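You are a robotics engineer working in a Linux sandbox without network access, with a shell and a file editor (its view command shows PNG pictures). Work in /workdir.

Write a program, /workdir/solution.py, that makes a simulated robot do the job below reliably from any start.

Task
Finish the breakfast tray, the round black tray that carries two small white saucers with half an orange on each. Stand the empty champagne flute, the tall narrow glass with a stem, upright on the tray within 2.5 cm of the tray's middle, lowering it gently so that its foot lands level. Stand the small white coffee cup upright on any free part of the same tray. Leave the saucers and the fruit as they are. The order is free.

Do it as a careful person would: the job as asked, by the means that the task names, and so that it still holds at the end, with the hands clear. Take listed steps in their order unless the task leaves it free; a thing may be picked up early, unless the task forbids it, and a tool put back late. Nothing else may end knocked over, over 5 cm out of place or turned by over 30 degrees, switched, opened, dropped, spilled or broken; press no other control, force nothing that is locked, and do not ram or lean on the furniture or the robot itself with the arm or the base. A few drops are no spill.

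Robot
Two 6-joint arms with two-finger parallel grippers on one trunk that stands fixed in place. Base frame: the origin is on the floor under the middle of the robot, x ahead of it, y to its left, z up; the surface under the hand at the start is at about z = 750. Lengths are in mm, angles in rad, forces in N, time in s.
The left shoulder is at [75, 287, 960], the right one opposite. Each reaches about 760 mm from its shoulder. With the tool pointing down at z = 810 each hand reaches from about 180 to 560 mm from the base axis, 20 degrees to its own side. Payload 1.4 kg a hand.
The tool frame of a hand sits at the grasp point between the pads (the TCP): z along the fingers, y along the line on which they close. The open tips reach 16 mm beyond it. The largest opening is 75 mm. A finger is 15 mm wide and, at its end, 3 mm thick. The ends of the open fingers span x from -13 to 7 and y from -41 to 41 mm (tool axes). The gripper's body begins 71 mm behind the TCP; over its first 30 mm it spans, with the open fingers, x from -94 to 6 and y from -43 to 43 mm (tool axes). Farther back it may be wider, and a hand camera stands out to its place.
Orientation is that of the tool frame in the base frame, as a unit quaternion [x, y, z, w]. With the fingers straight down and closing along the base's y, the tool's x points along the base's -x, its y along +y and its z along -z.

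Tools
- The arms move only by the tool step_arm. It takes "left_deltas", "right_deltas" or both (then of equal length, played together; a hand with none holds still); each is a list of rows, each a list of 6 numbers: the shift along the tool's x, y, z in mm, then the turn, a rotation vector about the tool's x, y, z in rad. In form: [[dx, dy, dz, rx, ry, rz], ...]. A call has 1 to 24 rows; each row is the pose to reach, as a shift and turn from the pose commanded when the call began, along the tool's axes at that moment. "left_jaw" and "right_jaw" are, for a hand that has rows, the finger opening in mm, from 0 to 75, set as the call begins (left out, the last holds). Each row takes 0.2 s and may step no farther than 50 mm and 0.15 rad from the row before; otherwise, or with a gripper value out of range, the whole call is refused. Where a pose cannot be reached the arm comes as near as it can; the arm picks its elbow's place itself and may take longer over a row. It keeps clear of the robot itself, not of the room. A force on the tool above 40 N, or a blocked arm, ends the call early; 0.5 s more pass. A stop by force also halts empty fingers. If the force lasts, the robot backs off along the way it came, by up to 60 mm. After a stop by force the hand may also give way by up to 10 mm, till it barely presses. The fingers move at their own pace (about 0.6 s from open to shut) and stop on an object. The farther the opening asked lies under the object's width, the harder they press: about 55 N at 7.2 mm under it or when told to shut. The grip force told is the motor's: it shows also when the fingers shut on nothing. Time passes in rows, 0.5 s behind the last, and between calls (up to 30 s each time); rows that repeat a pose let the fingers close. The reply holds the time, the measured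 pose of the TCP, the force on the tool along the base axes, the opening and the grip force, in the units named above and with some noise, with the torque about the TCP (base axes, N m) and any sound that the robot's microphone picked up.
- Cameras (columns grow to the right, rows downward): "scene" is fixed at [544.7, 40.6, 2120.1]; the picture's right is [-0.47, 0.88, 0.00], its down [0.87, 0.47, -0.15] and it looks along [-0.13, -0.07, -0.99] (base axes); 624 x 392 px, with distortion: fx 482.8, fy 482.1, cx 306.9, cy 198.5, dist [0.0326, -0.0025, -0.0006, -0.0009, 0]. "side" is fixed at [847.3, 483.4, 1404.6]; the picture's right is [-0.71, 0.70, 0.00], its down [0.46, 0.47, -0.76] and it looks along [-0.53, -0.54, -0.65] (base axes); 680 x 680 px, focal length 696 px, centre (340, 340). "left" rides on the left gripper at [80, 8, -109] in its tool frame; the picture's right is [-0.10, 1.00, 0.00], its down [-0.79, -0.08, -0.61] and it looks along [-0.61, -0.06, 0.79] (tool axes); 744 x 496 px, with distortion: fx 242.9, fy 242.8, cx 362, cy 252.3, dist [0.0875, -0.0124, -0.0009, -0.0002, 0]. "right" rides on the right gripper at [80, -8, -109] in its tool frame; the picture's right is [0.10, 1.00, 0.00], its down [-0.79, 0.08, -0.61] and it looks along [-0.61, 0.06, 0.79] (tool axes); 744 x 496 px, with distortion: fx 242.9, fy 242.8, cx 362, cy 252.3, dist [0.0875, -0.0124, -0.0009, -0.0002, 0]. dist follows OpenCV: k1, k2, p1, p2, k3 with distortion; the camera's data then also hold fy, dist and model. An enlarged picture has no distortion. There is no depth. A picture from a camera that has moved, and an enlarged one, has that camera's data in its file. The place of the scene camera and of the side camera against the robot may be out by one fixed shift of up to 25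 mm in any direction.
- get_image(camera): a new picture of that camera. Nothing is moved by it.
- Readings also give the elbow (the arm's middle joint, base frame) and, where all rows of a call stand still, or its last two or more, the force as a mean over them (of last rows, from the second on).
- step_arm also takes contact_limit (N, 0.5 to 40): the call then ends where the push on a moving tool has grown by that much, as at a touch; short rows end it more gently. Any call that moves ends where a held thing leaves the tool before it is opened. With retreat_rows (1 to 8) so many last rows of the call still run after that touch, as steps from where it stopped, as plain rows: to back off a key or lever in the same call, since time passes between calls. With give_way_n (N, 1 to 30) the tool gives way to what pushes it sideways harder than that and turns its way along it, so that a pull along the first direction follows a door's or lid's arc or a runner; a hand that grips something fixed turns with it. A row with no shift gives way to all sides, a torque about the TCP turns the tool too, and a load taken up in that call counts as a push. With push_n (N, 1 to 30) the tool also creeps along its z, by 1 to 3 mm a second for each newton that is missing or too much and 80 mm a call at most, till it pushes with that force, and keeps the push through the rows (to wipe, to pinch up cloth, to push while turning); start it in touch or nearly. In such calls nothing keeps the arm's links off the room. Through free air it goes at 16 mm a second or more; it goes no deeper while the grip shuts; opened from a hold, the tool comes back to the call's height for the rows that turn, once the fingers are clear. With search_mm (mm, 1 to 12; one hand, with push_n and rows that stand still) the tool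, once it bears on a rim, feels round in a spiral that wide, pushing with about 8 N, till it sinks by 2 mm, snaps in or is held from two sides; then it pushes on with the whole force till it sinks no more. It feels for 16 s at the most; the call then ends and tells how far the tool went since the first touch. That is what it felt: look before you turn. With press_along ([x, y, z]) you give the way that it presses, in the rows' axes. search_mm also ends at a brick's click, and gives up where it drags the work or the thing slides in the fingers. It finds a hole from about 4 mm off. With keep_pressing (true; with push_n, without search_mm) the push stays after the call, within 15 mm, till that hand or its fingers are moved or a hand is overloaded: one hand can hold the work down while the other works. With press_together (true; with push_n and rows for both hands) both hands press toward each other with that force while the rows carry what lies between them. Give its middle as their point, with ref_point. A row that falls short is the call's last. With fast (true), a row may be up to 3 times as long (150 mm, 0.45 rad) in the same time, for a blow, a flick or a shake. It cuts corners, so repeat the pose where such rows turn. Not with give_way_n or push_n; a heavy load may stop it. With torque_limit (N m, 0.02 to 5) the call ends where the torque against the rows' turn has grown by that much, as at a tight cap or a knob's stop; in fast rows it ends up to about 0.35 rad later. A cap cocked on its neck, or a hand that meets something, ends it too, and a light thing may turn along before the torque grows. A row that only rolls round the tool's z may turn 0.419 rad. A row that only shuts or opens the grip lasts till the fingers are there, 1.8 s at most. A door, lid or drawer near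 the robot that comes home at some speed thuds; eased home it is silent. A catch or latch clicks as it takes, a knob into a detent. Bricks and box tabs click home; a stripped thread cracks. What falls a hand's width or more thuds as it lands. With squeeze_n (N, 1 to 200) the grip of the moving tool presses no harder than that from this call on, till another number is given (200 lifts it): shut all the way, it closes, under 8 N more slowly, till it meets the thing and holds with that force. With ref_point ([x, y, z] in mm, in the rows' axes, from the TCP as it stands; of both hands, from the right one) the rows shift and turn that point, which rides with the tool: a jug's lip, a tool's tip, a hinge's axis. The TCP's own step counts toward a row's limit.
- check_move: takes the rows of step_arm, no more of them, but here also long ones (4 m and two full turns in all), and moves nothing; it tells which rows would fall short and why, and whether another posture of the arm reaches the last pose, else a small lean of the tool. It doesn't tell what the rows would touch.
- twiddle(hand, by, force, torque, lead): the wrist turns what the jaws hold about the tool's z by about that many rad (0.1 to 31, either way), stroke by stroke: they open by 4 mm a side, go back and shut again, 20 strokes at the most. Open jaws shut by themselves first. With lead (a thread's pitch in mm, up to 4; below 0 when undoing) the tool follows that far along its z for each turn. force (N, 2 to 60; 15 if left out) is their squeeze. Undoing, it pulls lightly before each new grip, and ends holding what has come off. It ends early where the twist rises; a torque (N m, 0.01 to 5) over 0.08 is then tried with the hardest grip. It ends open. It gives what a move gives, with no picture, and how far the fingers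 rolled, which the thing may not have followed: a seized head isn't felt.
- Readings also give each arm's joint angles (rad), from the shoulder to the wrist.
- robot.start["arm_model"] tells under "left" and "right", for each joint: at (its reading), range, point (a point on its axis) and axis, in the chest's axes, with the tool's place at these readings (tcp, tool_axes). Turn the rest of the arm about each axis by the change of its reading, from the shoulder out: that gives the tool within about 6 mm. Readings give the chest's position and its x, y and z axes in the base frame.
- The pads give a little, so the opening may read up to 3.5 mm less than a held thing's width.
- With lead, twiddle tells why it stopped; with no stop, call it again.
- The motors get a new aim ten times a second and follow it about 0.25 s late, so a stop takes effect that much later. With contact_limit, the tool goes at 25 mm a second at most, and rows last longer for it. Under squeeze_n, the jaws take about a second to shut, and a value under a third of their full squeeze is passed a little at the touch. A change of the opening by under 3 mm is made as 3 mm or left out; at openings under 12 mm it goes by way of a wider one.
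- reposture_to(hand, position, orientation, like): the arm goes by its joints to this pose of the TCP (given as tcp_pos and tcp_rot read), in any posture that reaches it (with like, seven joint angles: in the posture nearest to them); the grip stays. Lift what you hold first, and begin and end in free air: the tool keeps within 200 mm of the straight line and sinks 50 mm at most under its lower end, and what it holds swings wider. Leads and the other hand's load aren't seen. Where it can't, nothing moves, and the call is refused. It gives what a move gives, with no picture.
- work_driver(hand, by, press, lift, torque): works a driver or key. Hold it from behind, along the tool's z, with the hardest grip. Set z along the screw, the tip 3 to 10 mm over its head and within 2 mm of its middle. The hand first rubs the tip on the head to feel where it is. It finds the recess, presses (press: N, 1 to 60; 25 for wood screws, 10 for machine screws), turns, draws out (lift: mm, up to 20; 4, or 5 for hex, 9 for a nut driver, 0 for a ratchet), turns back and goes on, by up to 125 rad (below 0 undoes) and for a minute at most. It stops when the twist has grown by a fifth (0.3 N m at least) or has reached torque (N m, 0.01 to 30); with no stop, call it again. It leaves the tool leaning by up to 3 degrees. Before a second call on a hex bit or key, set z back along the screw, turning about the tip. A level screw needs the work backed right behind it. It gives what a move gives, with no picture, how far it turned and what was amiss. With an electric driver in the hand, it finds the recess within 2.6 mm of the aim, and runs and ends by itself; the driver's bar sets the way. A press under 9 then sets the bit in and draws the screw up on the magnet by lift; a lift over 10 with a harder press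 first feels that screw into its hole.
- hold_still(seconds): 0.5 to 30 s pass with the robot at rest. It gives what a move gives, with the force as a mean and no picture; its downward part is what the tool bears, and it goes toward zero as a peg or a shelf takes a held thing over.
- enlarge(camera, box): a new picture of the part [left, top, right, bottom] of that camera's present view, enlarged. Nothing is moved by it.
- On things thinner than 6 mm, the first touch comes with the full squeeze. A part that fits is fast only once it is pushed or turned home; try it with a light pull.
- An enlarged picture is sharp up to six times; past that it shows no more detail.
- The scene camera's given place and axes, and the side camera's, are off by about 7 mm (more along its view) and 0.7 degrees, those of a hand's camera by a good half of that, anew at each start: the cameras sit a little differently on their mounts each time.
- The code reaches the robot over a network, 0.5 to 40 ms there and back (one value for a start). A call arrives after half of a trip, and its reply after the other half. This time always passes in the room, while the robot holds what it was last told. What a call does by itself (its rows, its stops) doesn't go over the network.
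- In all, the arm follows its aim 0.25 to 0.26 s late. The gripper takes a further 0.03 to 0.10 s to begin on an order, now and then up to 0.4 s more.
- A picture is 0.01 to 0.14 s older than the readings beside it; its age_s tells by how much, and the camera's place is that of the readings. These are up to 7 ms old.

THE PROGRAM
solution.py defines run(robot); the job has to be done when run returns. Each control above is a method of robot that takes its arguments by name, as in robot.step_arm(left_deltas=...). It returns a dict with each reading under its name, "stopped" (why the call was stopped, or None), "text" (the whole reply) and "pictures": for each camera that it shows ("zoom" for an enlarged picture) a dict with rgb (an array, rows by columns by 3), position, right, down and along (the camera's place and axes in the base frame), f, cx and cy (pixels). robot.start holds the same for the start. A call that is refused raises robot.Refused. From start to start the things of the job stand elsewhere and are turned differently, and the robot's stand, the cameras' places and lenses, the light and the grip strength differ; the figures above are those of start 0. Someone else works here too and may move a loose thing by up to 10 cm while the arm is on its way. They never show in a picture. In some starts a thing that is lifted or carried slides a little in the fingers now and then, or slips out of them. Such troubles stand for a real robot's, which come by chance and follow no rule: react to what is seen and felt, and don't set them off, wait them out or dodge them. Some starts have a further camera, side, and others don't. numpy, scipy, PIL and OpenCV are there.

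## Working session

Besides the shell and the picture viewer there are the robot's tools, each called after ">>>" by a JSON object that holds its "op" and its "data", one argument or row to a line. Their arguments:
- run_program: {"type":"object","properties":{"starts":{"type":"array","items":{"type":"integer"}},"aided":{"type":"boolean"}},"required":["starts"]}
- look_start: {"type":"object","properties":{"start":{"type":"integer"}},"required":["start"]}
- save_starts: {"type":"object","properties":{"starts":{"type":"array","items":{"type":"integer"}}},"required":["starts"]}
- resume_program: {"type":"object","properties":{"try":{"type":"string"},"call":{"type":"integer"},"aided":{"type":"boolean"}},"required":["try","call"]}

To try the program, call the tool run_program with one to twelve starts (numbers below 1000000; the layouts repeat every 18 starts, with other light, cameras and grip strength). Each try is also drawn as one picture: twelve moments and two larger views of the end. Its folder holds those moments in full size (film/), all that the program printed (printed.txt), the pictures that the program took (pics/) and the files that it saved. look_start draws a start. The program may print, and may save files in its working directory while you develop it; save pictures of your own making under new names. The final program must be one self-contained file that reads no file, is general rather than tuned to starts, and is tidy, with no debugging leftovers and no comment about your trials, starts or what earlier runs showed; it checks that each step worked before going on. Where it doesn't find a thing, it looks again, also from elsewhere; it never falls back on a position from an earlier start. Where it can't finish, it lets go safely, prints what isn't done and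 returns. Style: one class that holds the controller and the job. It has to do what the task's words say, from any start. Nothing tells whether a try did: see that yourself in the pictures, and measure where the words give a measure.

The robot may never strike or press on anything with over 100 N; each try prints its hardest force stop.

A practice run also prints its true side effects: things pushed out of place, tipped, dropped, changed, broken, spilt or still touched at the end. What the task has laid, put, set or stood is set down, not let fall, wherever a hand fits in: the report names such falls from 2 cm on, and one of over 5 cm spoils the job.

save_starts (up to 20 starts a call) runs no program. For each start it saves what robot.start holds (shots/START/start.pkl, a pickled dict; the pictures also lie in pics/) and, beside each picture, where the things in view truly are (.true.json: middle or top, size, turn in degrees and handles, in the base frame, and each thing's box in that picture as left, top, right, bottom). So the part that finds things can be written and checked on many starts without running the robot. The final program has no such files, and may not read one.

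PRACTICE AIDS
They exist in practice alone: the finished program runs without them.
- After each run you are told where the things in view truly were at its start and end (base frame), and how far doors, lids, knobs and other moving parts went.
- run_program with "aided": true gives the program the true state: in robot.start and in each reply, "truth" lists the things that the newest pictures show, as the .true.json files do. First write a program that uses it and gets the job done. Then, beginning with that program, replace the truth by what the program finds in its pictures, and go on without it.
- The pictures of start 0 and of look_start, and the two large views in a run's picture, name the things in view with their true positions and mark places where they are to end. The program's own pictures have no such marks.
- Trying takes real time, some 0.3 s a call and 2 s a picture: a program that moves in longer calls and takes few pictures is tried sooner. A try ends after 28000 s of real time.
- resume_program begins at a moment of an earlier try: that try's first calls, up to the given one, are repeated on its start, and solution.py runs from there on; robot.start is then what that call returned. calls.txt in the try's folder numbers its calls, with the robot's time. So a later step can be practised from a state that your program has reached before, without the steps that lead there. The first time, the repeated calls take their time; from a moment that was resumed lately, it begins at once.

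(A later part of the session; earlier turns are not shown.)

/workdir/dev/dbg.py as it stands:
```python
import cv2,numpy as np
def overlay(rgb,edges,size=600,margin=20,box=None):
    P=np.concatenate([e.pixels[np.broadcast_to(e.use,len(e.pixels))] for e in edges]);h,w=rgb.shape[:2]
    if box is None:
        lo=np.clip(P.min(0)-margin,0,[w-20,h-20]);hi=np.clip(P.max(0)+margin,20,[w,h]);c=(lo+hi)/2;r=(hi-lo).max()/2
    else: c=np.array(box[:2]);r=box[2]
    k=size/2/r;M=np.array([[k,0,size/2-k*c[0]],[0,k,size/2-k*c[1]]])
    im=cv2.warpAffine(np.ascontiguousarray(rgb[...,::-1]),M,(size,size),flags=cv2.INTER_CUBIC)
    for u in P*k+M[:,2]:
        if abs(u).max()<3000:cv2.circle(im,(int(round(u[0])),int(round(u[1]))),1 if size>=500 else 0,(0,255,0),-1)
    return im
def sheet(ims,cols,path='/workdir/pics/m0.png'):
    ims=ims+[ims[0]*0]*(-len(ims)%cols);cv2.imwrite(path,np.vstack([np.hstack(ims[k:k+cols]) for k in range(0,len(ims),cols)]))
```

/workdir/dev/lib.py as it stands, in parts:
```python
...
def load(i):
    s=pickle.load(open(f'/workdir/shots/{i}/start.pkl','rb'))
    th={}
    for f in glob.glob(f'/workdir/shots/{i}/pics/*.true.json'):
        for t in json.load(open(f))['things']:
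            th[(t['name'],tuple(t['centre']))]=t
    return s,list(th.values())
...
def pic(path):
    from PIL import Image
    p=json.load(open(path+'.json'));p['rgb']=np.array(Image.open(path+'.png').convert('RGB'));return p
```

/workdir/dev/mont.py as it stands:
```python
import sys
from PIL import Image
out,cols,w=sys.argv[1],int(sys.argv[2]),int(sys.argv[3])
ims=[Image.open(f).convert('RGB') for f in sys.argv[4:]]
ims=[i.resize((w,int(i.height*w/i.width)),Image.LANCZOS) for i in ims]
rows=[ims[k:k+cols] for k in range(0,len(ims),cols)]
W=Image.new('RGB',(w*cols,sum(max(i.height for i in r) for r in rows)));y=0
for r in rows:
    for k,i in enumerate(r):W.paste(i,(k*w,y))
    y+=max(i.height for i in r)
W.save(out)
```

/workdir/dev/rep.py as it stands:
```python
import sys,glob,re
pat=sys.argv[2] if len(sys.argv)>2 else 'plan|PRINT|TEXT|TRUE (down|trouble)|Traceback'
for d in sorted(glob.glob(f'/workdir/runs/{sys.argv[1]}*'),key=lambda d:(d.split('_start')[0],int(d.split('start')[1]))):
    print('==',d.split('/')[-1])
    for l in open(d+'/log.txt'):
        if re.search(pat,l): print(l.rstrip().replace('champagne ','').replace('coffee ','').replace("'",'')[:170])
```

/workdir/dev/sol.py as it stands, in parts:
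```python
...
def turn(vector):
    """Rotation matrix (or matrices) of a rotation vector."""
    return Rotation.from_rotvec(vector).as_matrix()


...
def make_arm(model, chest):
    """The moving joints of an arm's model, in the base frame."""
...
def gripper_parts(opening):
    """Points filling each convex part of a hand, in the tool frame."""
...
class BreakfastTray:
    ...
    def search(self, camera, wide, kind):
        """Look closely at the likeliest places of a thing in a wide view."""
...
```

>>> {"op": "run_program", "data": {
  "starts": [4,11,12,13,14,15,16,17,18,19,20,21],
  "aided": true
}}

```text
start 4: the program ran to its end; ended at 111 s after 466 calls; force stops 0; side effects: none; picture: runs/009_start4/film.png
truly, at the start (base frame, mm): champagne flute middle [389.0, -207.0, 852.0], turned -18.0 degrees; round tray middle [480.0, 100.0, 762.0], turned 180.0 degrees; coffee cup middle [235.0, -26.0, 779.0], turned -75.0 degrees; orange half middle [480.0, 205.0, 774.0], turned 180.0 degrees; orange half middle [480.0, -5.0, 774.0], turned 180.0 degrees; saucer middle [480.0, 205.0, 756.0], turned 180.0 degrees; saucer middle [480.0, -5.0, 756.0], turned 180.0 degrees
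truly, at the end (base frame, mm): champagne flute middle [480.0, 107.0, 856.0], turned 32.0 degrees; round tray middle [480.0, 100.0, 762.0], turned 180.0 degrees; coffee cup middle [235.0, -26.0, 779.0], turned -75.0 degrees; orange half middle [480.0, 205.0, 774.0], turned 180.0 degrees
Setback: no thing that is left can be found and reached.
Setback: no thing that is left can be found and reached.
Setback: no thing that is left can be found and reached.

start 11: the program ran to its end; ended at 158 s after 128 calls; force stops 0; side effects: none; picture: runs/009_start11/film.png
truly, at the start (base frame, mm): champagne flute middle [683.0, -214.0, 852.0], turned -126.0 degrees; round tray middle [580.0, 50.0, 762.0], turned 180.0 degrees; coffee cup middle [349.0, -181.0, 779.0], turned -103.0 degrees; orange half middle [580.0, 155.0, 774.0], turned 180.0 degrees; saucer middle [580.0, 155.0, 756.0], turned 180.0 degrees; orange half middle [580.0, -55.0, 774.0], turned 180.0 degrees; saucer middle [580.0, -55.0, 756.0], turned 180.0 degrees
truly, at the end (base frame, mm): champagne flute middle [579.0, 56.0, 856.0], turned -101.0 degrees; round tray middle [580.0, 50.0, 762.0], turned 180.0 degrees; coffee cup middle [477.0, 46.0, 783.0], turned -125.0 degrees
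Setback: the coffee cup is not where it was seen.
The flute and the cup stand on the tray.

start 12: the program ran to its end; ended at 133 s after 105 calls; force stops 0; side effects: none; picture: runs/009_start12/film.png
truly, at the start (base frame, mm): champagne flute middle [600.0, -123.0, 852.0], turned 178.0 degrees; round tray middle [580.0, 150.0, 762.0], turned 180.0 degrees; coffee cup middle [450.0, -140.0, 779.0], turned -164.0 degrees; orange half middle [580.0, 255.0, 774.0], turned 180.0 degrees; orange half middle [580.0, 45.0, 774.0], turned 180.0 degrees; saucer middle [580.0, 255.0, 756.0], turned 180.0 degrees; saucer middle [580.0, 45.0, 756.0], turned 180.0 degrees
truly, at the end (base frame, mm): champagne flute middle [579.0, 155.0, 856.0], turned -159.0 degrees; round tray middle [580.0, 150.0, 762.0], turned 180.0 degrees; coffee cup middle [474.0, 140.0, 783.0], turned -119.0 degrees
The flute and the cup stand on the tray.

start 13: the program ran to its end; ended at 150 s after 121 calls; force stops 0; side effects: none; picture: runs/009_start13/film.png
truly, at the start (base frame, mm): champagne flute middle [602.0, -168.0, 852.0], turned 100.0 degrees; round tray middle [530.0, 100.0, 762.0], turned 180.0 degrees; coffee cup middle [434.0, -179.0, 779.0], turned 178.0 degrees; orange half middle [530.0, -5.0, 774.0], turned 180.0 degrees; saucer middle [530.0, -5.0, 756.0], turned 180.0 degrees; orange half middle [530.0, 205.0, 774.0], turned 180.0 degrees; saucer middle [530.0, 205.0, 756.0], turned 180.0 degrees
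truly, at the end (base frame, mm): champagne flute middle [533.0, 105.0, 856.0], turned 126.0 degrees; round tray middle [530.0, 100.0, 762.0], turned 180.0 degrees; coffee cup middle [431.0, 112.0, 783.0], turned -128.0 degrees; orange half middle [530.0, 205.0, 774.0], turned 180.0 degrees
Setback: the coffee cup is not where it was seen.
The flute and the cup stand on the tray.

start 14: the program ran to its end; ended at 131 s after 101 calls; force stops 0; side effects: none; picture: runs/009_start14/film.png
truly, at the start (base frame, mm): champagne flute middle [492.0, -225.0, 852.0], turned 135.0 degrees; round tray middle [580.0, 50.0, 762.0], turned 180.0 degrees; coffee cup middle [375.0, -242.0, 779.0], turned 129.0 degrees; orange half middle [580.0, 155.0, 774.0], turned 180.0 degrees; saucer middle [580.0, 155.0, 756.0], turned 180.0 degrees; orange half middle [580.0, -55.0, 774.0], turned 180.0 degrees; saucer middle [580.0, -55.0, 756.0], turned 180.0 degrees
truly, at the end (base frame, mm): champagne flute middle [582.0, 53.0, 856.0], turned 159.0 degrees; round tray middle [580.0, 50.0, 762.0], turned 180.0 degrees; coffee cup middle [470.0, 60.0, 783.0], turned -133.0 degrees
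The flute and the cup stand on the tray.

start 15: the program ran to its end; ended at 129 s after 107 calls; force stops 0; side effects: none; picture: runs/009_start15/film.png
truly, at the start (base frame, mm): champagne flute middle [497.0, -132.0, 852.0], turned 122.0 degrees; round tray middle [480.0, 100.0, 762.0], turned 180.0 degrees; coffee cup middle [302.0, -198.0, 779.0], turned -115.0 degrees; orange half middle [480.0, 205.0, 774.0], turned 180.0 degrees; saucer middle [480.0, 205.0, 756.0], turned 180.0 degrees; orange half middle [480.0, -5.0, 774.0], turned 180.0 degrees; saucer middle [480.0, -5.0, 756.0], turned 180.0 degrees
truly, at the end (base frame, mm): champagne flute middle [479.0, 104.0, 856.0], turned 146.0 degrees; round tray middle [480.0, 100.0, 762.0], turned 180.0 degrees; coffee cup middle [378.0, 91.0, 783.0], turned -114.0 degrees
The flute and the cup stand on the tray.

start 16: the program ran to its end; ended at 134 s after 149 calls; force stops 0; side effects: bar tray was pushed out of place; picture: runs/009_start16/film.png
truly, at the start (base frame, mm): champagne flute middle [506.0, -260.0, 852.0], turned 154.0 degrees; round tray middle [530.0, 50.0, 762.0], turned 180.0 degrees; coffee cup middle [303.0, -232.0, 779.0], turned 23.0 degrees; orange half middle [530.0, 155.0, 774.0], turned 180.0 degrees; saucer middle [530.0, 155.0, 756.0], turned 180.0 degrees; orange half middle [530.0, -55.0, 774.0], turned 180.0 degrees; saucer middle [530.0, -55.0, 756.0], turned 180.0 degrees
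truly, at the end (base frame, mm): champagne flute middle [506.0, -260.0, 852.0], turned 154.0 degrees; round tray middle [635.0, 114.0, 762.0], turned 162.0 degrees; coffee cup middle [447.0, 74.0, 783.0], turned 31.0 degrees; orange half middle [602.0, 14.0, 774.0], turned 162.0 degrees; saucer middle [602.0, 14.0, 756.0], turned 162.0 degrees; orange half middle [667.0, 213.0, 774.0], turned 162.0 degrees; saucer middle [667.0, 213.0, 756.0], turned 162.0 degrees
Setback: the coffee cup is not where it was seen.
Setback: the coffee cup is not where it was seen.
Setback: the coffee cup is not where it was seen.

start 17: the program ran to its end; ended at 128 s after 177 calls; force stops 0; side effects: none; picture: runs/009_start17/film.png
truly, at the start (base frame, mm): champagne flute middle [517.0, -238.0, 852.0], turned 1.0 degrees; round tray middle [480.0, 50.0, 762.0], turned 180.0 degrees; coffee cup middle [245.0, -255.0, 779.0], turned 165.0 degrees; orange half middle [480.0, -55.0, 774.0], turned 180.0 degrees; saucer middle [480.0, -55.0, 756.0], turned 180.0 degrees; orange half middle [480.0, 155.0, 774.0], turned 180.0 degrees; saucer middle [480.0, 155.0, 756.0], turned 180.0 degrees
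truly, at the end (base frame, mm): champagne flute middle [482.0, 55.0, 856.0], turned 32.0 degrees; round tray middle [480.0, 50.0, 762.0], turned 180.0 degrees; coffee cup middle [370.0, 45.0, 783.0], turned -131.0 degrees
The flute and the cup stand on the tray.

start 18: the program ran to its end; ended at 101 s after 111 calls; force stops 0; side effects: flute tipped; picture: runs/009_start18/film.png
truly, at the start (base frame, mm): champagne flute middle [421.0, -202.0, 852.0], turned -179.0 degrees; round tray middle [480.0, 50.0, 762.0], turned 180.0 degrees; coffee cup middle [282.0, -207.0, 779.0], turned -138.0 degrees; orange half middle [480.0, -55.0, 774.0], turned 180.0 degrees; orange half middle [480.0, 155.0, 774.0], turned 180.0 degrees; saucer middle [480.0, -55.0, 756.0], turned 180.0 degrees; saucer middle [480.0, 155.0, 756.0], turned 180.0 degrees
truly, at the end (base frame, mm): champagne flute middle [442.0, -18.0, 780.0], turned 168.0 degrees; round tray middle [480.0, 51.0, 762.0], turned 180.0 degrees; coffee cup middle [374.0, 65.0, 783.0], turned -132.0 degrees; orange half middle [480.0, -54.0, 774.0], turned 180.0 degrees; saucer middle [480.0, -54.0, 756.0], turned 180.0 degrees; orange half middle [480.0, 156.0, 774.0], turned 180.0 degrees; saucer middle [480.0, 156.0, 756.0], turned 180.0 degrees; beer mat middle [755.0, -170.0, 751.0], turned -35.0 degrees; beer mat middle [683.0, 270.0, 751.0], turned -94.0 degrees
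Setback: the right hand stopped: stopped in row 11 (right hand): the held thing left the tool; the commanded pose is now the measured one.

start 19: the program ran to its end; ended at 146 s after 111 calls; force stops 0; side effects: none; picture: runs/009_start19/film.png
truly, at the start (base frame, mm): champagne flute middle [444.0, -128.0, 852.0], turned -136.0 degrees; round tray middle [480.0, 150.0, 762.0], turned 180.0 degrees; coffee cup middle [336.0, -140.0, 779.0], turned -95.0 degrees; orange half middle [480.0, 255.0, 774.0], turned 180.0 degrees; orange half middle [480.0, 45.0, 774.0], turned 180.0 degrees; saucer middle [480.0, 255.0, 756.0], turned 180.0 degrees; saucer middle [480.0, 45.0, 756.0], turned 180.0 degrees
truly, at the end (base frame, mm): champagne flute middle [480.0, 156.0, 856.0], turned -122.0 degrees; round tray middle [480.0, 150.0, 762.0], turned 180.0 degrees; coffee cup middle [381.0, 147.0, 783.0], turned -130.0 degrees; orange half middle [480.0, 255.0, 774.0], turned 180.0 degrees; saucer middle [480.0, 255.0, 756.0], turned 180.0 degrees
Setback: the coffee cup is not where it was seen.
The flute and the cup stand on the tray.

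start 20: the program ran to its end; ended at 108 s after 116 calls; force stops 0; side effects: bar tray was pushed out of place; flute is still touched; picture: runs/009_start20/film.png
truly, at the start (base frame, mm): champagne flute middle [589.0, -154.0, 852.0], turned 140.0 degrees; round tray middle [530.0, 100.0, 762.0], turned 180.0 degrees; coffee cup middle [339.0, -198.0, 779.0], turned 153.0 degrees; orange half middle [530.0, -5.0, 774.0], turned 180.0 degrees; saucer middle [530.0, -5.0, 756.0], turned 180.0 degrees; orange half middle [530.0, 205.0, 774.0], turned 180.0 degrees; saucer middle [530.0, 205.0, 756.0], turned 180.0 degrees
truly, at the end (base frame, mm): champagne flute middle [540.0, 62.0, 855.0], turned 158.0 degrees; round tray middle [492.0, 238.0, 762.0], turned -176.0 degrees; coffee cup middle [385.0, 236.0, 783.0], turned -124.0 degrees; orange half middle [499.0, 133.0, 774.0], turned -176.0 degrees; saucer middle [499.0, 133.0, 756.0], turned -176.0 degrees; orange half middle [485.0, 342.0, 774.0], turned -176.0 degrees; saucer middle [485.0, 342.0, 756.0], turned -176.0 degrees; beer mat middle [733.0, 320.0, 751.0], turned -94.0 degrees; beer mat middle [805.0, -120.0, 751.0], turned -35.0 degrees
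Setback: the other hand cannot watch the tray.

start 21: the program ran to its end; ended at 153 s after 286 calls; force stops 0; side effects: none; picture: runs/009_start21/film.png
truly, at the start (base frame, mm): champagne flute middle [449.0, -163.0, 852.0], turned -155.0 degrees; round tray middle [480.0, 100.0, 762.0], turned 180.0 degrees; coffee cup middle [255.0, -172.0, 779.0], turned -41.0 degrees; orange half middle [480.0, 205.0, 774.0], turned 180.0 degrees; orange half middle [480.0, -5.0, 774.0], turned 180.0 degrees; saucer middle [480.0, 205.0, 756.0], turned 180.0 degrees; saucer middle [480.0, -5.0, 756.0], turned 180.0 degrees
truly, at the end (base frame, mm): champagne flute middle [480.0, 105.0, 856.0], turned -132.0 degrees; round tray middle [480.0, 100.0, 762.0], turned 180.0 degrees; coffee cup middle [397.0, 127.0, 783.0], turned 39.0 degrees; orange half middle [480.0, 205.0, 774.0], turned 180.0 degrees; saucer middle [480.0, 205.0, 756.0], turned 180.0 degrees
Setback: the coffee cup is not where it was seen.
The flute and the cup stand on the tray.
```

```bash
cd /workdir/dev; python3 rep.py 009_start16 'plan|PRINT|TEXT|TRUE|truth|sight|lower' | cut -c1-120| head -40;  python3 rep.py 009_start18 'plan|PRINT|TEXT|TRUE|truth'| cut -c1-150 | tail -9;  python3 rep.py 009_start20 'plan|PRINT|TEXT|TRUE|truth' | tail -11;  python3 rep.py 009 'TRUE (lif|arr)' | awk '/==/{printf "\n%s ",$2;next}{for(i=1;i<=NF;i++)if($i=="z")printf "| %.0f %s/%.0f ", $(i+1)-$(i+3),$(i+5),$(i+7)}'
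```

```text
== 009_start16
  1   1.4 truth flute (506.0, -260.0, 852.0) 0 154.00
  1   1.4 truth round tray (530.0, 50.0, 762.0) 0 180.00
  1   1.4 truth cup (303.0, -232.0, 779.0) 0 23.00
 70  25.9 plan right cup 62.00 44.51 63.24 [-100.5 17.7 4. ]
 72  37.2 sight cup [ 0. -1. 0.] 0.77
 74  39.8 sight cup [-1. -2. 0.] 0.88
 76  40.7 sight cup [0. 0. 0.] 0.89
 80  47.2 truth cup (304.0, -233.0, 779.0) 0 24.00
 81  49.4 truth cup (292.0, -240.0, 796.0) 2 18.00
 81  49.4 TRUE lifted [-238. -290.] z 17.00 est 36.14 tilt 2 est 1.67 w 65.20 26.50
 83  53.8 truth round tray (603.0, 103.0, 762.0) 0 167.00
 83  53.8 truth cup (427.0, 48.0, 793.0) 15 32.00
 83  53.8 TRUE arrived [-176. -55.] z 14.00 est 37.50 tilt 15 est 2.63 w 64.70 30.90
 84  54.8 truth round tray (606.0, 104.0, 762.0) 0 167.00
 84  54.8 truth cup (427.0, 54.0, 792.0) 15 32.00
 85  55.5 truth round tray (616.0, 108.0, 762.0) 0 165.00
 85  55.5 truth cup (435.0, 62.0, 790.0) 13 32.00
 86  58.0 truth round tray (633.0, 113.0, 762.0) 0 162.00
 86  58.0 truth cup (449.0, 75.0, 789.0) 9 32.00
 88  60.3 truth cup (449.0, 76.0, 789.0) 9 32.00
 89  61.4 truth round tray (635.0, 114.0, 762.0) 0 162.00
 89  61.4 truth cup (450.0, 77.0, 789.0) 8 32.00
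 89  61.4 lower [29.3 29.1 28.9 28.5] [-2.5, -1.2, 8.4]
 89  61.4 TRUE down [-185. -37.] z 10.00 est 32.53 tilt 8 est 4.02 w 64.70 31.30
 90  64.4 truth cup (446.0, 75.0, 784.0) 9 31.00
 91  66.9 truth cup (447.0, 74.0, 783.0) 9 31.00
105  73.7 plan right cup 48.00 43.07 41.69 [-95.8 34.9 4. ]
107  84.8 sight cup [5. 3. 0.] 0.48
110  88.0 sight cup [-6. -3. 0.] 0.37
110  88.0 PRINT Setback: the cup is not where it was seen.
124  95.3 plan right cup 48.00 43.07 41.70 [-95.8 34.9 4. ]
126 106.7 sight cup [5. 3. 0.] 0.49
129 109.8 sight cup [-6. -3. 0.] 0.41
129 109.8 PRINT Setback: the cup is not where it was seen.
143 117.2 plan right cup 48.00 43.07 41.70 [-95.8 34.9 4. ]
145 128.3 sight cup [5. 3. 0.] 0.48
148 131.5 sight cup [-6. -4. 0.] 0.39
148 131.5 PRINT Setback: the cup is not where it was seen.
108  95.1 truth flute (421.0, -203.0, 853.0) 1 -179.00
109  97.7 truth flute (409.0, -207.0, 853.0) 1 175.00
109  97.7 TRUE lifted [ -71. -257.] z 0.50 est 48.06 tilt 1 est 1.91 w 47.20 21.20
111 100.6 TEXT step_arm stopped in row 11 (right hand): the held thing left the tool; the commanded pose is now the measured one [stopped in row 11 (r
111 100.6 truth flute (442.0, -18.0, 780.0) 91 168.00
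111 100.6 truth round tray (480.0, 51.0, 762.0) 0 180.00
111 100.6 truth cup (374.0, 65.0, 783.0) 0 -132.00
111 100.6 PRINT Setback: the right hand stopped: stopped in row 11 (right hand): the held thing left the tool; the commanded pose is now the measured 
111 100.6 TRUE trouble [-38. -69.] z -72.50 est 58.38 tilt 91 est 0.32 w 27.40 0.10
 62  60.7 TRUE down [-107. 5.] z 4.00 est 8.90 tilt 1 est 0.27 w 63.20 28.10
 63  63.0 truth cup (423.0, 105.0, 783.0) 0 -128.00
 72  72.2 plan right flute 25.00 14.32 39.30 [0. 0. 4.]
 94  98.4 truth flute (582.0, -157.0, 853.0) 0 136.00
 94  98.4 TRUE lifted [ 52. -257.] z 0.50 est 41.57 tilt 0 est 2.48 w 48.90 22.90
 96 101.9 truth flute (540.0, 62.0, 855.0) 6 157.00
 96 101.9 truth round tray (492.0, 238.0, 762.0) 0 -176.00
 96 101.9 truth cup (385.0, 236.0, 783.0) 0 -124.00
 96 101.9 TRUE arrived [ 48. -176.] z 2.50 est 45.66 tilt 6 est 4.31 w 48.90 24.00
116 107.5 PRINT Setback: the other hand cannot watch the tray.
116 107.5 TRUE trouble [ 48. -176.] z 2.50 est 45.87 tilt 6 est 4.40 w 48.90 23.50

009_start4 | 0 3/2 | -2 4/2 
009_start11 | -1 2/2 | -2 1/0 | -2 3/4 | -1 1/2 
009_start12 | -1 2/2 | -4 1/1 | -1 4/4 | -3 2/1 
009_start13 | -1 2/2 | -4 1/1 | -2 4/3 | -4 2/2 
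009_start14 | -1 2/2 | -0 2/1 | -1 4/3 | -4 3/2 
009_start15 | 1 2/1 | -2 1/1 | -1 3/3 | -2 2/2 
009_start16 | -19 2/2 | -24 15/3 
009_start17 | -1 1/1 | -4 1/0 | -1 3/3 | -3 2/2 
009_start18 | -1 2/2 | -2 1/1 | -48 1/2 
009_start19 | 0 3/3 | -2 3/2 | 0 2/2 | -3 2/1 
009_start20 | -0 2/2 | -5 2/0 | -41 0/2 | -43 6/4 
009_start21 | -1 2/2 | -4 2/1 | -0 3/3 | -3 2/2 
```

View /workdir/runs/009_start18/film.png

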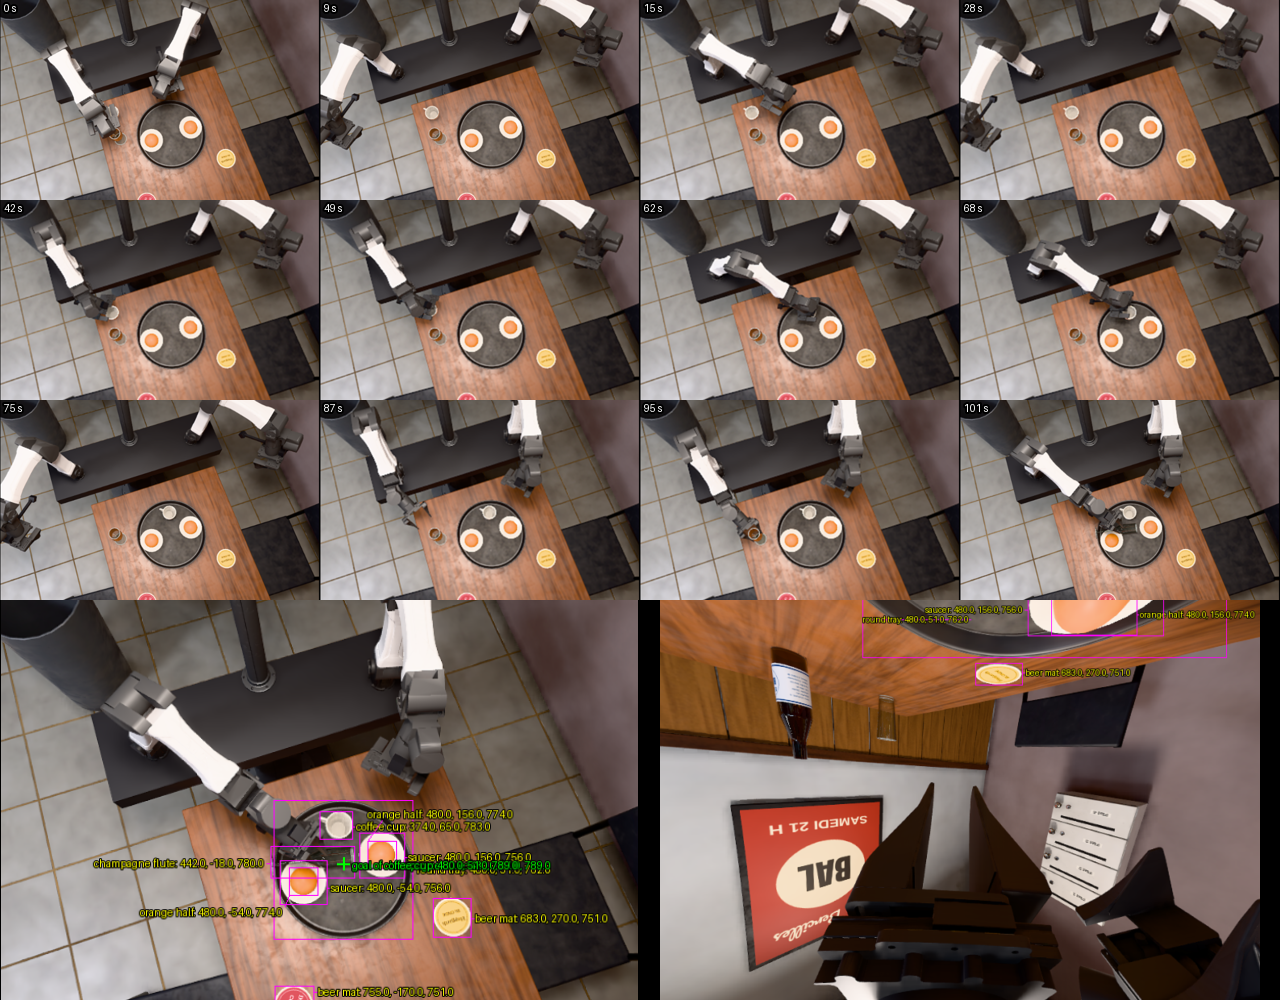

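```bash
cd /workdir/runs; cat > /workdir/dev/own.py <<'E'
import sys,glob,re
for d in sys.argv[1:]:
    print(d,[f.split('/')[-1][:-4] for f in sorted(glob.glob(f'/workdir/runs/{d}/pics/*_right.png'))])
E
python3 ../dev/own.py 009_start{12,13,16,18,20,21}; sed -n '88,96p' 009_start20/calls.txt | cut -c1-200
```

```text
009_start12 ['000_right', '012_right', '029_right', '032_right', '033_right', '042_right', '072_right', '076_right', '079_right', '089_right']
009_start13 ['000_right', '012_right', '029_right', '032_right', '050_right', '054_right', '056_right', '065_right', '098_right', '102_right', '104_right', '111_right']
009_start16 ['000_right', '012_right', '077_right', '079_right', '081_right', '089_right', '119_right', '123_right', '141_right', '145_right', '163_right', '167_right']
009_start18 ['000_right', '012_right', '065_right', '068_right', '070_right', '078_right', '112_right', '115_right', '116_right', '124_right']
009_start20 ['000_right', '011_right', '044_right', '048_right', '049_right', '061_right', '092_right', '096_right', '100_right', '110_right']
009_start21 ['000_right', '011_right', '174_right', '178_right', '212_right', '216_right', '217_right', '225_right', '257_right', '261_right', '266_right', '276_right']
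88 87.6 s step_arm
89 89.3 s step_arm
90 90.2 s step_arm
91 91.3 s step_arm
92 92.5 s step_arm
93 95.8 s step_arm
94 98.4 s step_arm
95 98.4 s get_image
96 101.9 s step_arm
```

```bash
cd /workdir/runs; python3 /workdir/dev/mont.py /workdir/pics/m0.png 3 560 009_start12/pics/089_right.png 009_start21/pics/276_right.png 009_start13/pics/111_right.png 009_start20/pics/110_right.png 009_start18/pics/124_right.png 009_start16/pics/089_right.png 009_start12/pics/042_right.png 009_start21/pics/225_right.png 009_start18/pics/078_right.png
```

```text
(no output)
```

View /workdir/pics/m0.png

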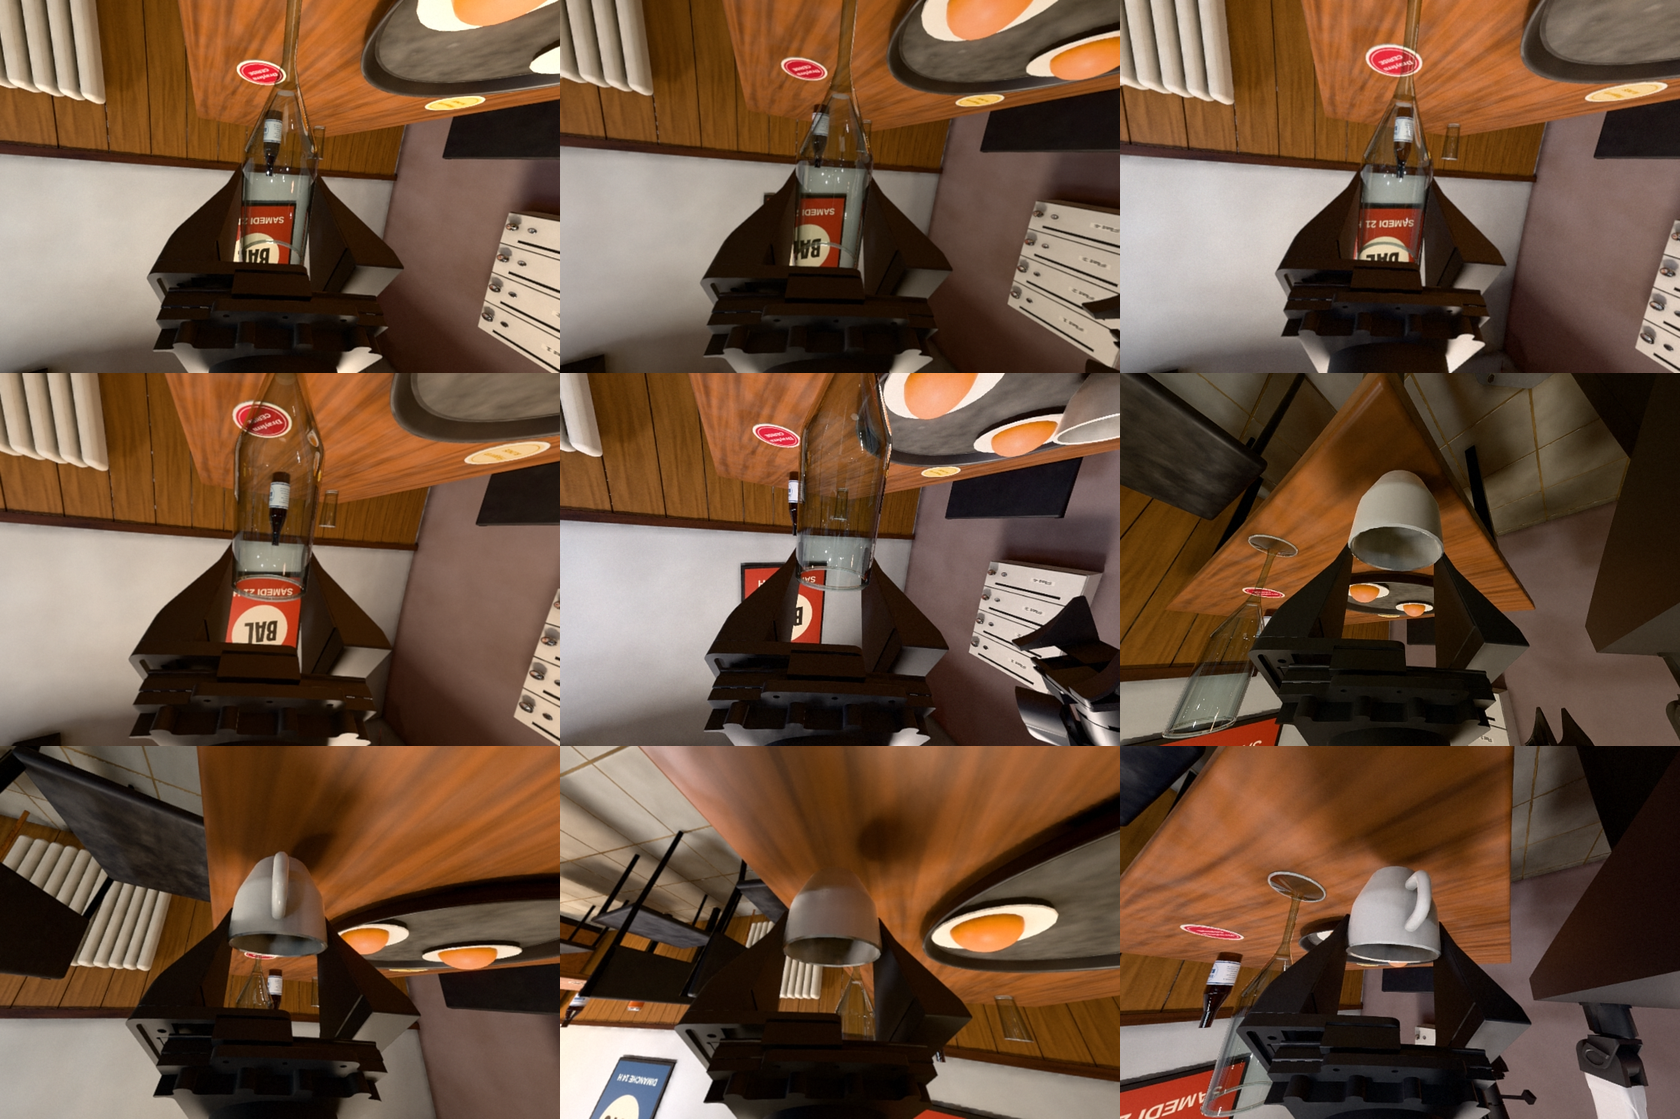

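```bash
cd /workdir/dev; cat > t10.py <<'E'
from sol import *
import pickle,glob,re
data=[]
for d in sorted(glob.glob('../runs/00[789]_*')):
    st,rec=pickle.load(open(d+'/rec.pkl','rb'))
    aim={h:(np.array(st[h+'_tcp_pos']),Rotation.from_quat(st[h+'_tcp_rot']).as_matrix()) for h in('left','right')}
    for name,k,o in rec:
        if name not in('step_arm','check_move'):continue
        h='left' if 'left_deltas' in k else 'right';r=np.array(k[h+'_deltas']);P=aim[h][0]+r[:,:3]@aim[h][1].T;R=aim[h][1]@turn(r[:,3:])
        if name=='step_arm':
            if o['stopped'] or 'out of reach' in o['text']:break
            aim[h]=P[-1],R[-1];continue
        m=re.search(r"\(row (\d+): ([^;]*); short by ([\d.]+)",o['text'])
        n=int(m[1])-1 if m else len(P)
        for i in range(n):data.append((P[i],R[i],0,h))
        if m and 'body' in m[2]:data.append((P[n],R[n],float(m[3]),h))
P=np.array([d[0] for d in data]);R=np.array([d[1] for d in data]);S=np.array([d[2] for d in data]);print(len(P),(S>0).sum())
keep=P[:,0]<420;P,R,S=P[keep],R[keep],S[keep]
pickle.dump((P,R,S),open('/tmp/body.pkl','wb'))
arm=make_arm(st['arm_model']['right'],st['chest position']);print((arm.points-arm.tcp)@arm.tool, arm.points[:2])
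parts=gripper_parts(75)
for X in (130,140,150,160,170):
  for Z in(830,850,870,890):
    W=P[:,None]+np.vstack(parts)@R.transpose(0,2,1);a,b=W[...,0]-X,W[...,2]-Z
    g=(np.hypot(np.maximum(a,0),np.maximum(b,0))+np.minimum(np.maximum(a,b),0)).min(1)
    e=[(((g<t)!=(S>0)).sum(),t) for t in range(-30,60)];print((X,Z),*min(e),round(g[S>0].max()),round(g[S==0].min()),end=' | ')
  print()
E
python3 t10.py; cat > t11.py <<'E'
from sol import *
from lib import pic
import pickle
from dbg import *
ims=[]
for d,n,box in(('009_start12','089',(380,200,190)),('009_start20','110',(380,170,190)),('009_start16','089',(375,200,110)),('009_start12','042',(375,210,110))):
    p=pic(f'../runs/{d}/pics/{n}_right');ims.append(overlay(p['rgb'],[SimpleNamespace(pixels=np.zeros((1,2)),use=True)],400,box=box))
sheet(ims,4)
E
python3 t11.py
```

```text
4208 830
[[ 200.3  166.9   65.7]
 [ 183.8  155.3   24.9]
 [ 165.6  140.3 -238.1]
 [ -43.6   -0.6 -240.2]
 [ -76.8  -22.  -166.3]
 [ -44.1    0.  -131. ]] [[  60.2 -299.9  919.3]
 [  76.8 -311.1  960.2]]
(130, 830) 199 38 89 11 | (130, 850) 277 31 82 -9 | (130, 870) 335 25 81 -24 | (130, 890) 397 23 81 -44 | 
(140, 830) 216 28 80 11 | (140, 850) 243 19 73 -9 | (140, 870) 314 17 71 -24 | (140, 890) 362 14 71 -44 | 
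(150, 830) 222 19 71 11 | (150, 850) 224 14 63 -9 | (150, 870) 269 8 61 -29 | (150, 890) 351 4 61 -44 | 
(160, 830) 187 11 68 1 | (160, 850) 210 5 53 -9 | (160, 870) 237 -1 51 -29 | (160, 890) 321 -5 51 -44 | 
(170, 830) 216 8 68 -4 | (170, 850) 216 -2 48 -10 | (170, 870) 242 -9 41 -29 | (170, 890) 260 -13 41 -49 | 
```

```bash
cd /workdir/dev; cat > t12.py <<'E'
from sol import *
import pickle
P,R,S=pickle.load(open('/tmp/body.pkl','rb'))
_,u=np.unique(np.round(np.c_[P,R.reshape(-1,9)*50]),axis=0,return_index=True);P,R,S=P[u],R[u],S[u];print(len(P),(S>0).sum())
G=np.mgrid[-120:121:20,-60:61:20,-260:21:20].reshape(3,-1).T
W=P[:,None]+G@R.transpose(0,2,1)
for X in(130,150,170):
 for Z in(820,850,880):
    a,b=W[...,0]-X,W[...,2]-Z;g=np.hypot(np.maximum(a,0),np.maximum(b,0))+np.minimum(np.maximum(a,b),0)
    rad=g[S==0].min(0);hit=g[S>0]<rad;left=np.ones(len(hit),bool);o=[]
    for _ in range(4):
        k=np.argmax(hit[left].sum(0));left&=~hit[:,k];o+=[G[k].tolist(),round(rad[k]),int(left.sum())]
    print(X,Z,*o)
E
python3 t12.py
```

```text
1487 277
130 820 [-60, -20, -80] 129 133 [80, 0, -140] 65 83 [0, 40, 0] 48 63 [-20, -20, -20] 81 48
130 850 [-40, 0, -140] 127 126 [60, -20, -180] 66 100 [-20, -40, -40] 55 78 [-20, 20, 0] 62 59
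130 880 [-80, -20, -160] 139 131 [20, 20, -160] 68 101 [-20, 20, 0] 62 79 [0, -60, -40] 20 64
150 820 [-40, -20, -60] 96 132 [100, 0, -100] 27 86 [0, 20, 0] 48 67 [20, -40, 0] 23 53
150 850 [-60, -20, -100] 106 135 [60, 0, -140] 48 88 [0, -40, -20] 24 67 [-20, 20, -20] 47 48
150 880 [-40, 0, -120] 83 124 [40, 0, -160] 46 89 [-40, 20, -40] 46 69 [-40, -20, -40] 49 53
170 820 [0, 0, -40] 54 132 [120, 0, -80] 0 94 [0, 20, 0] 30 74 [0, -20, 0] 32 58
170 850 [-20, 0, -60] 54 133 [80, 20, -100] 6 93 [120, -20, -140] -7 76 [-20, -20, -40] 39 62
170 880 [-40, 0, -100] 62 129 [60, 0, -140] 20 89 [-40, -20, -60] 37 68 [-20, 20, 0] 22 54
```

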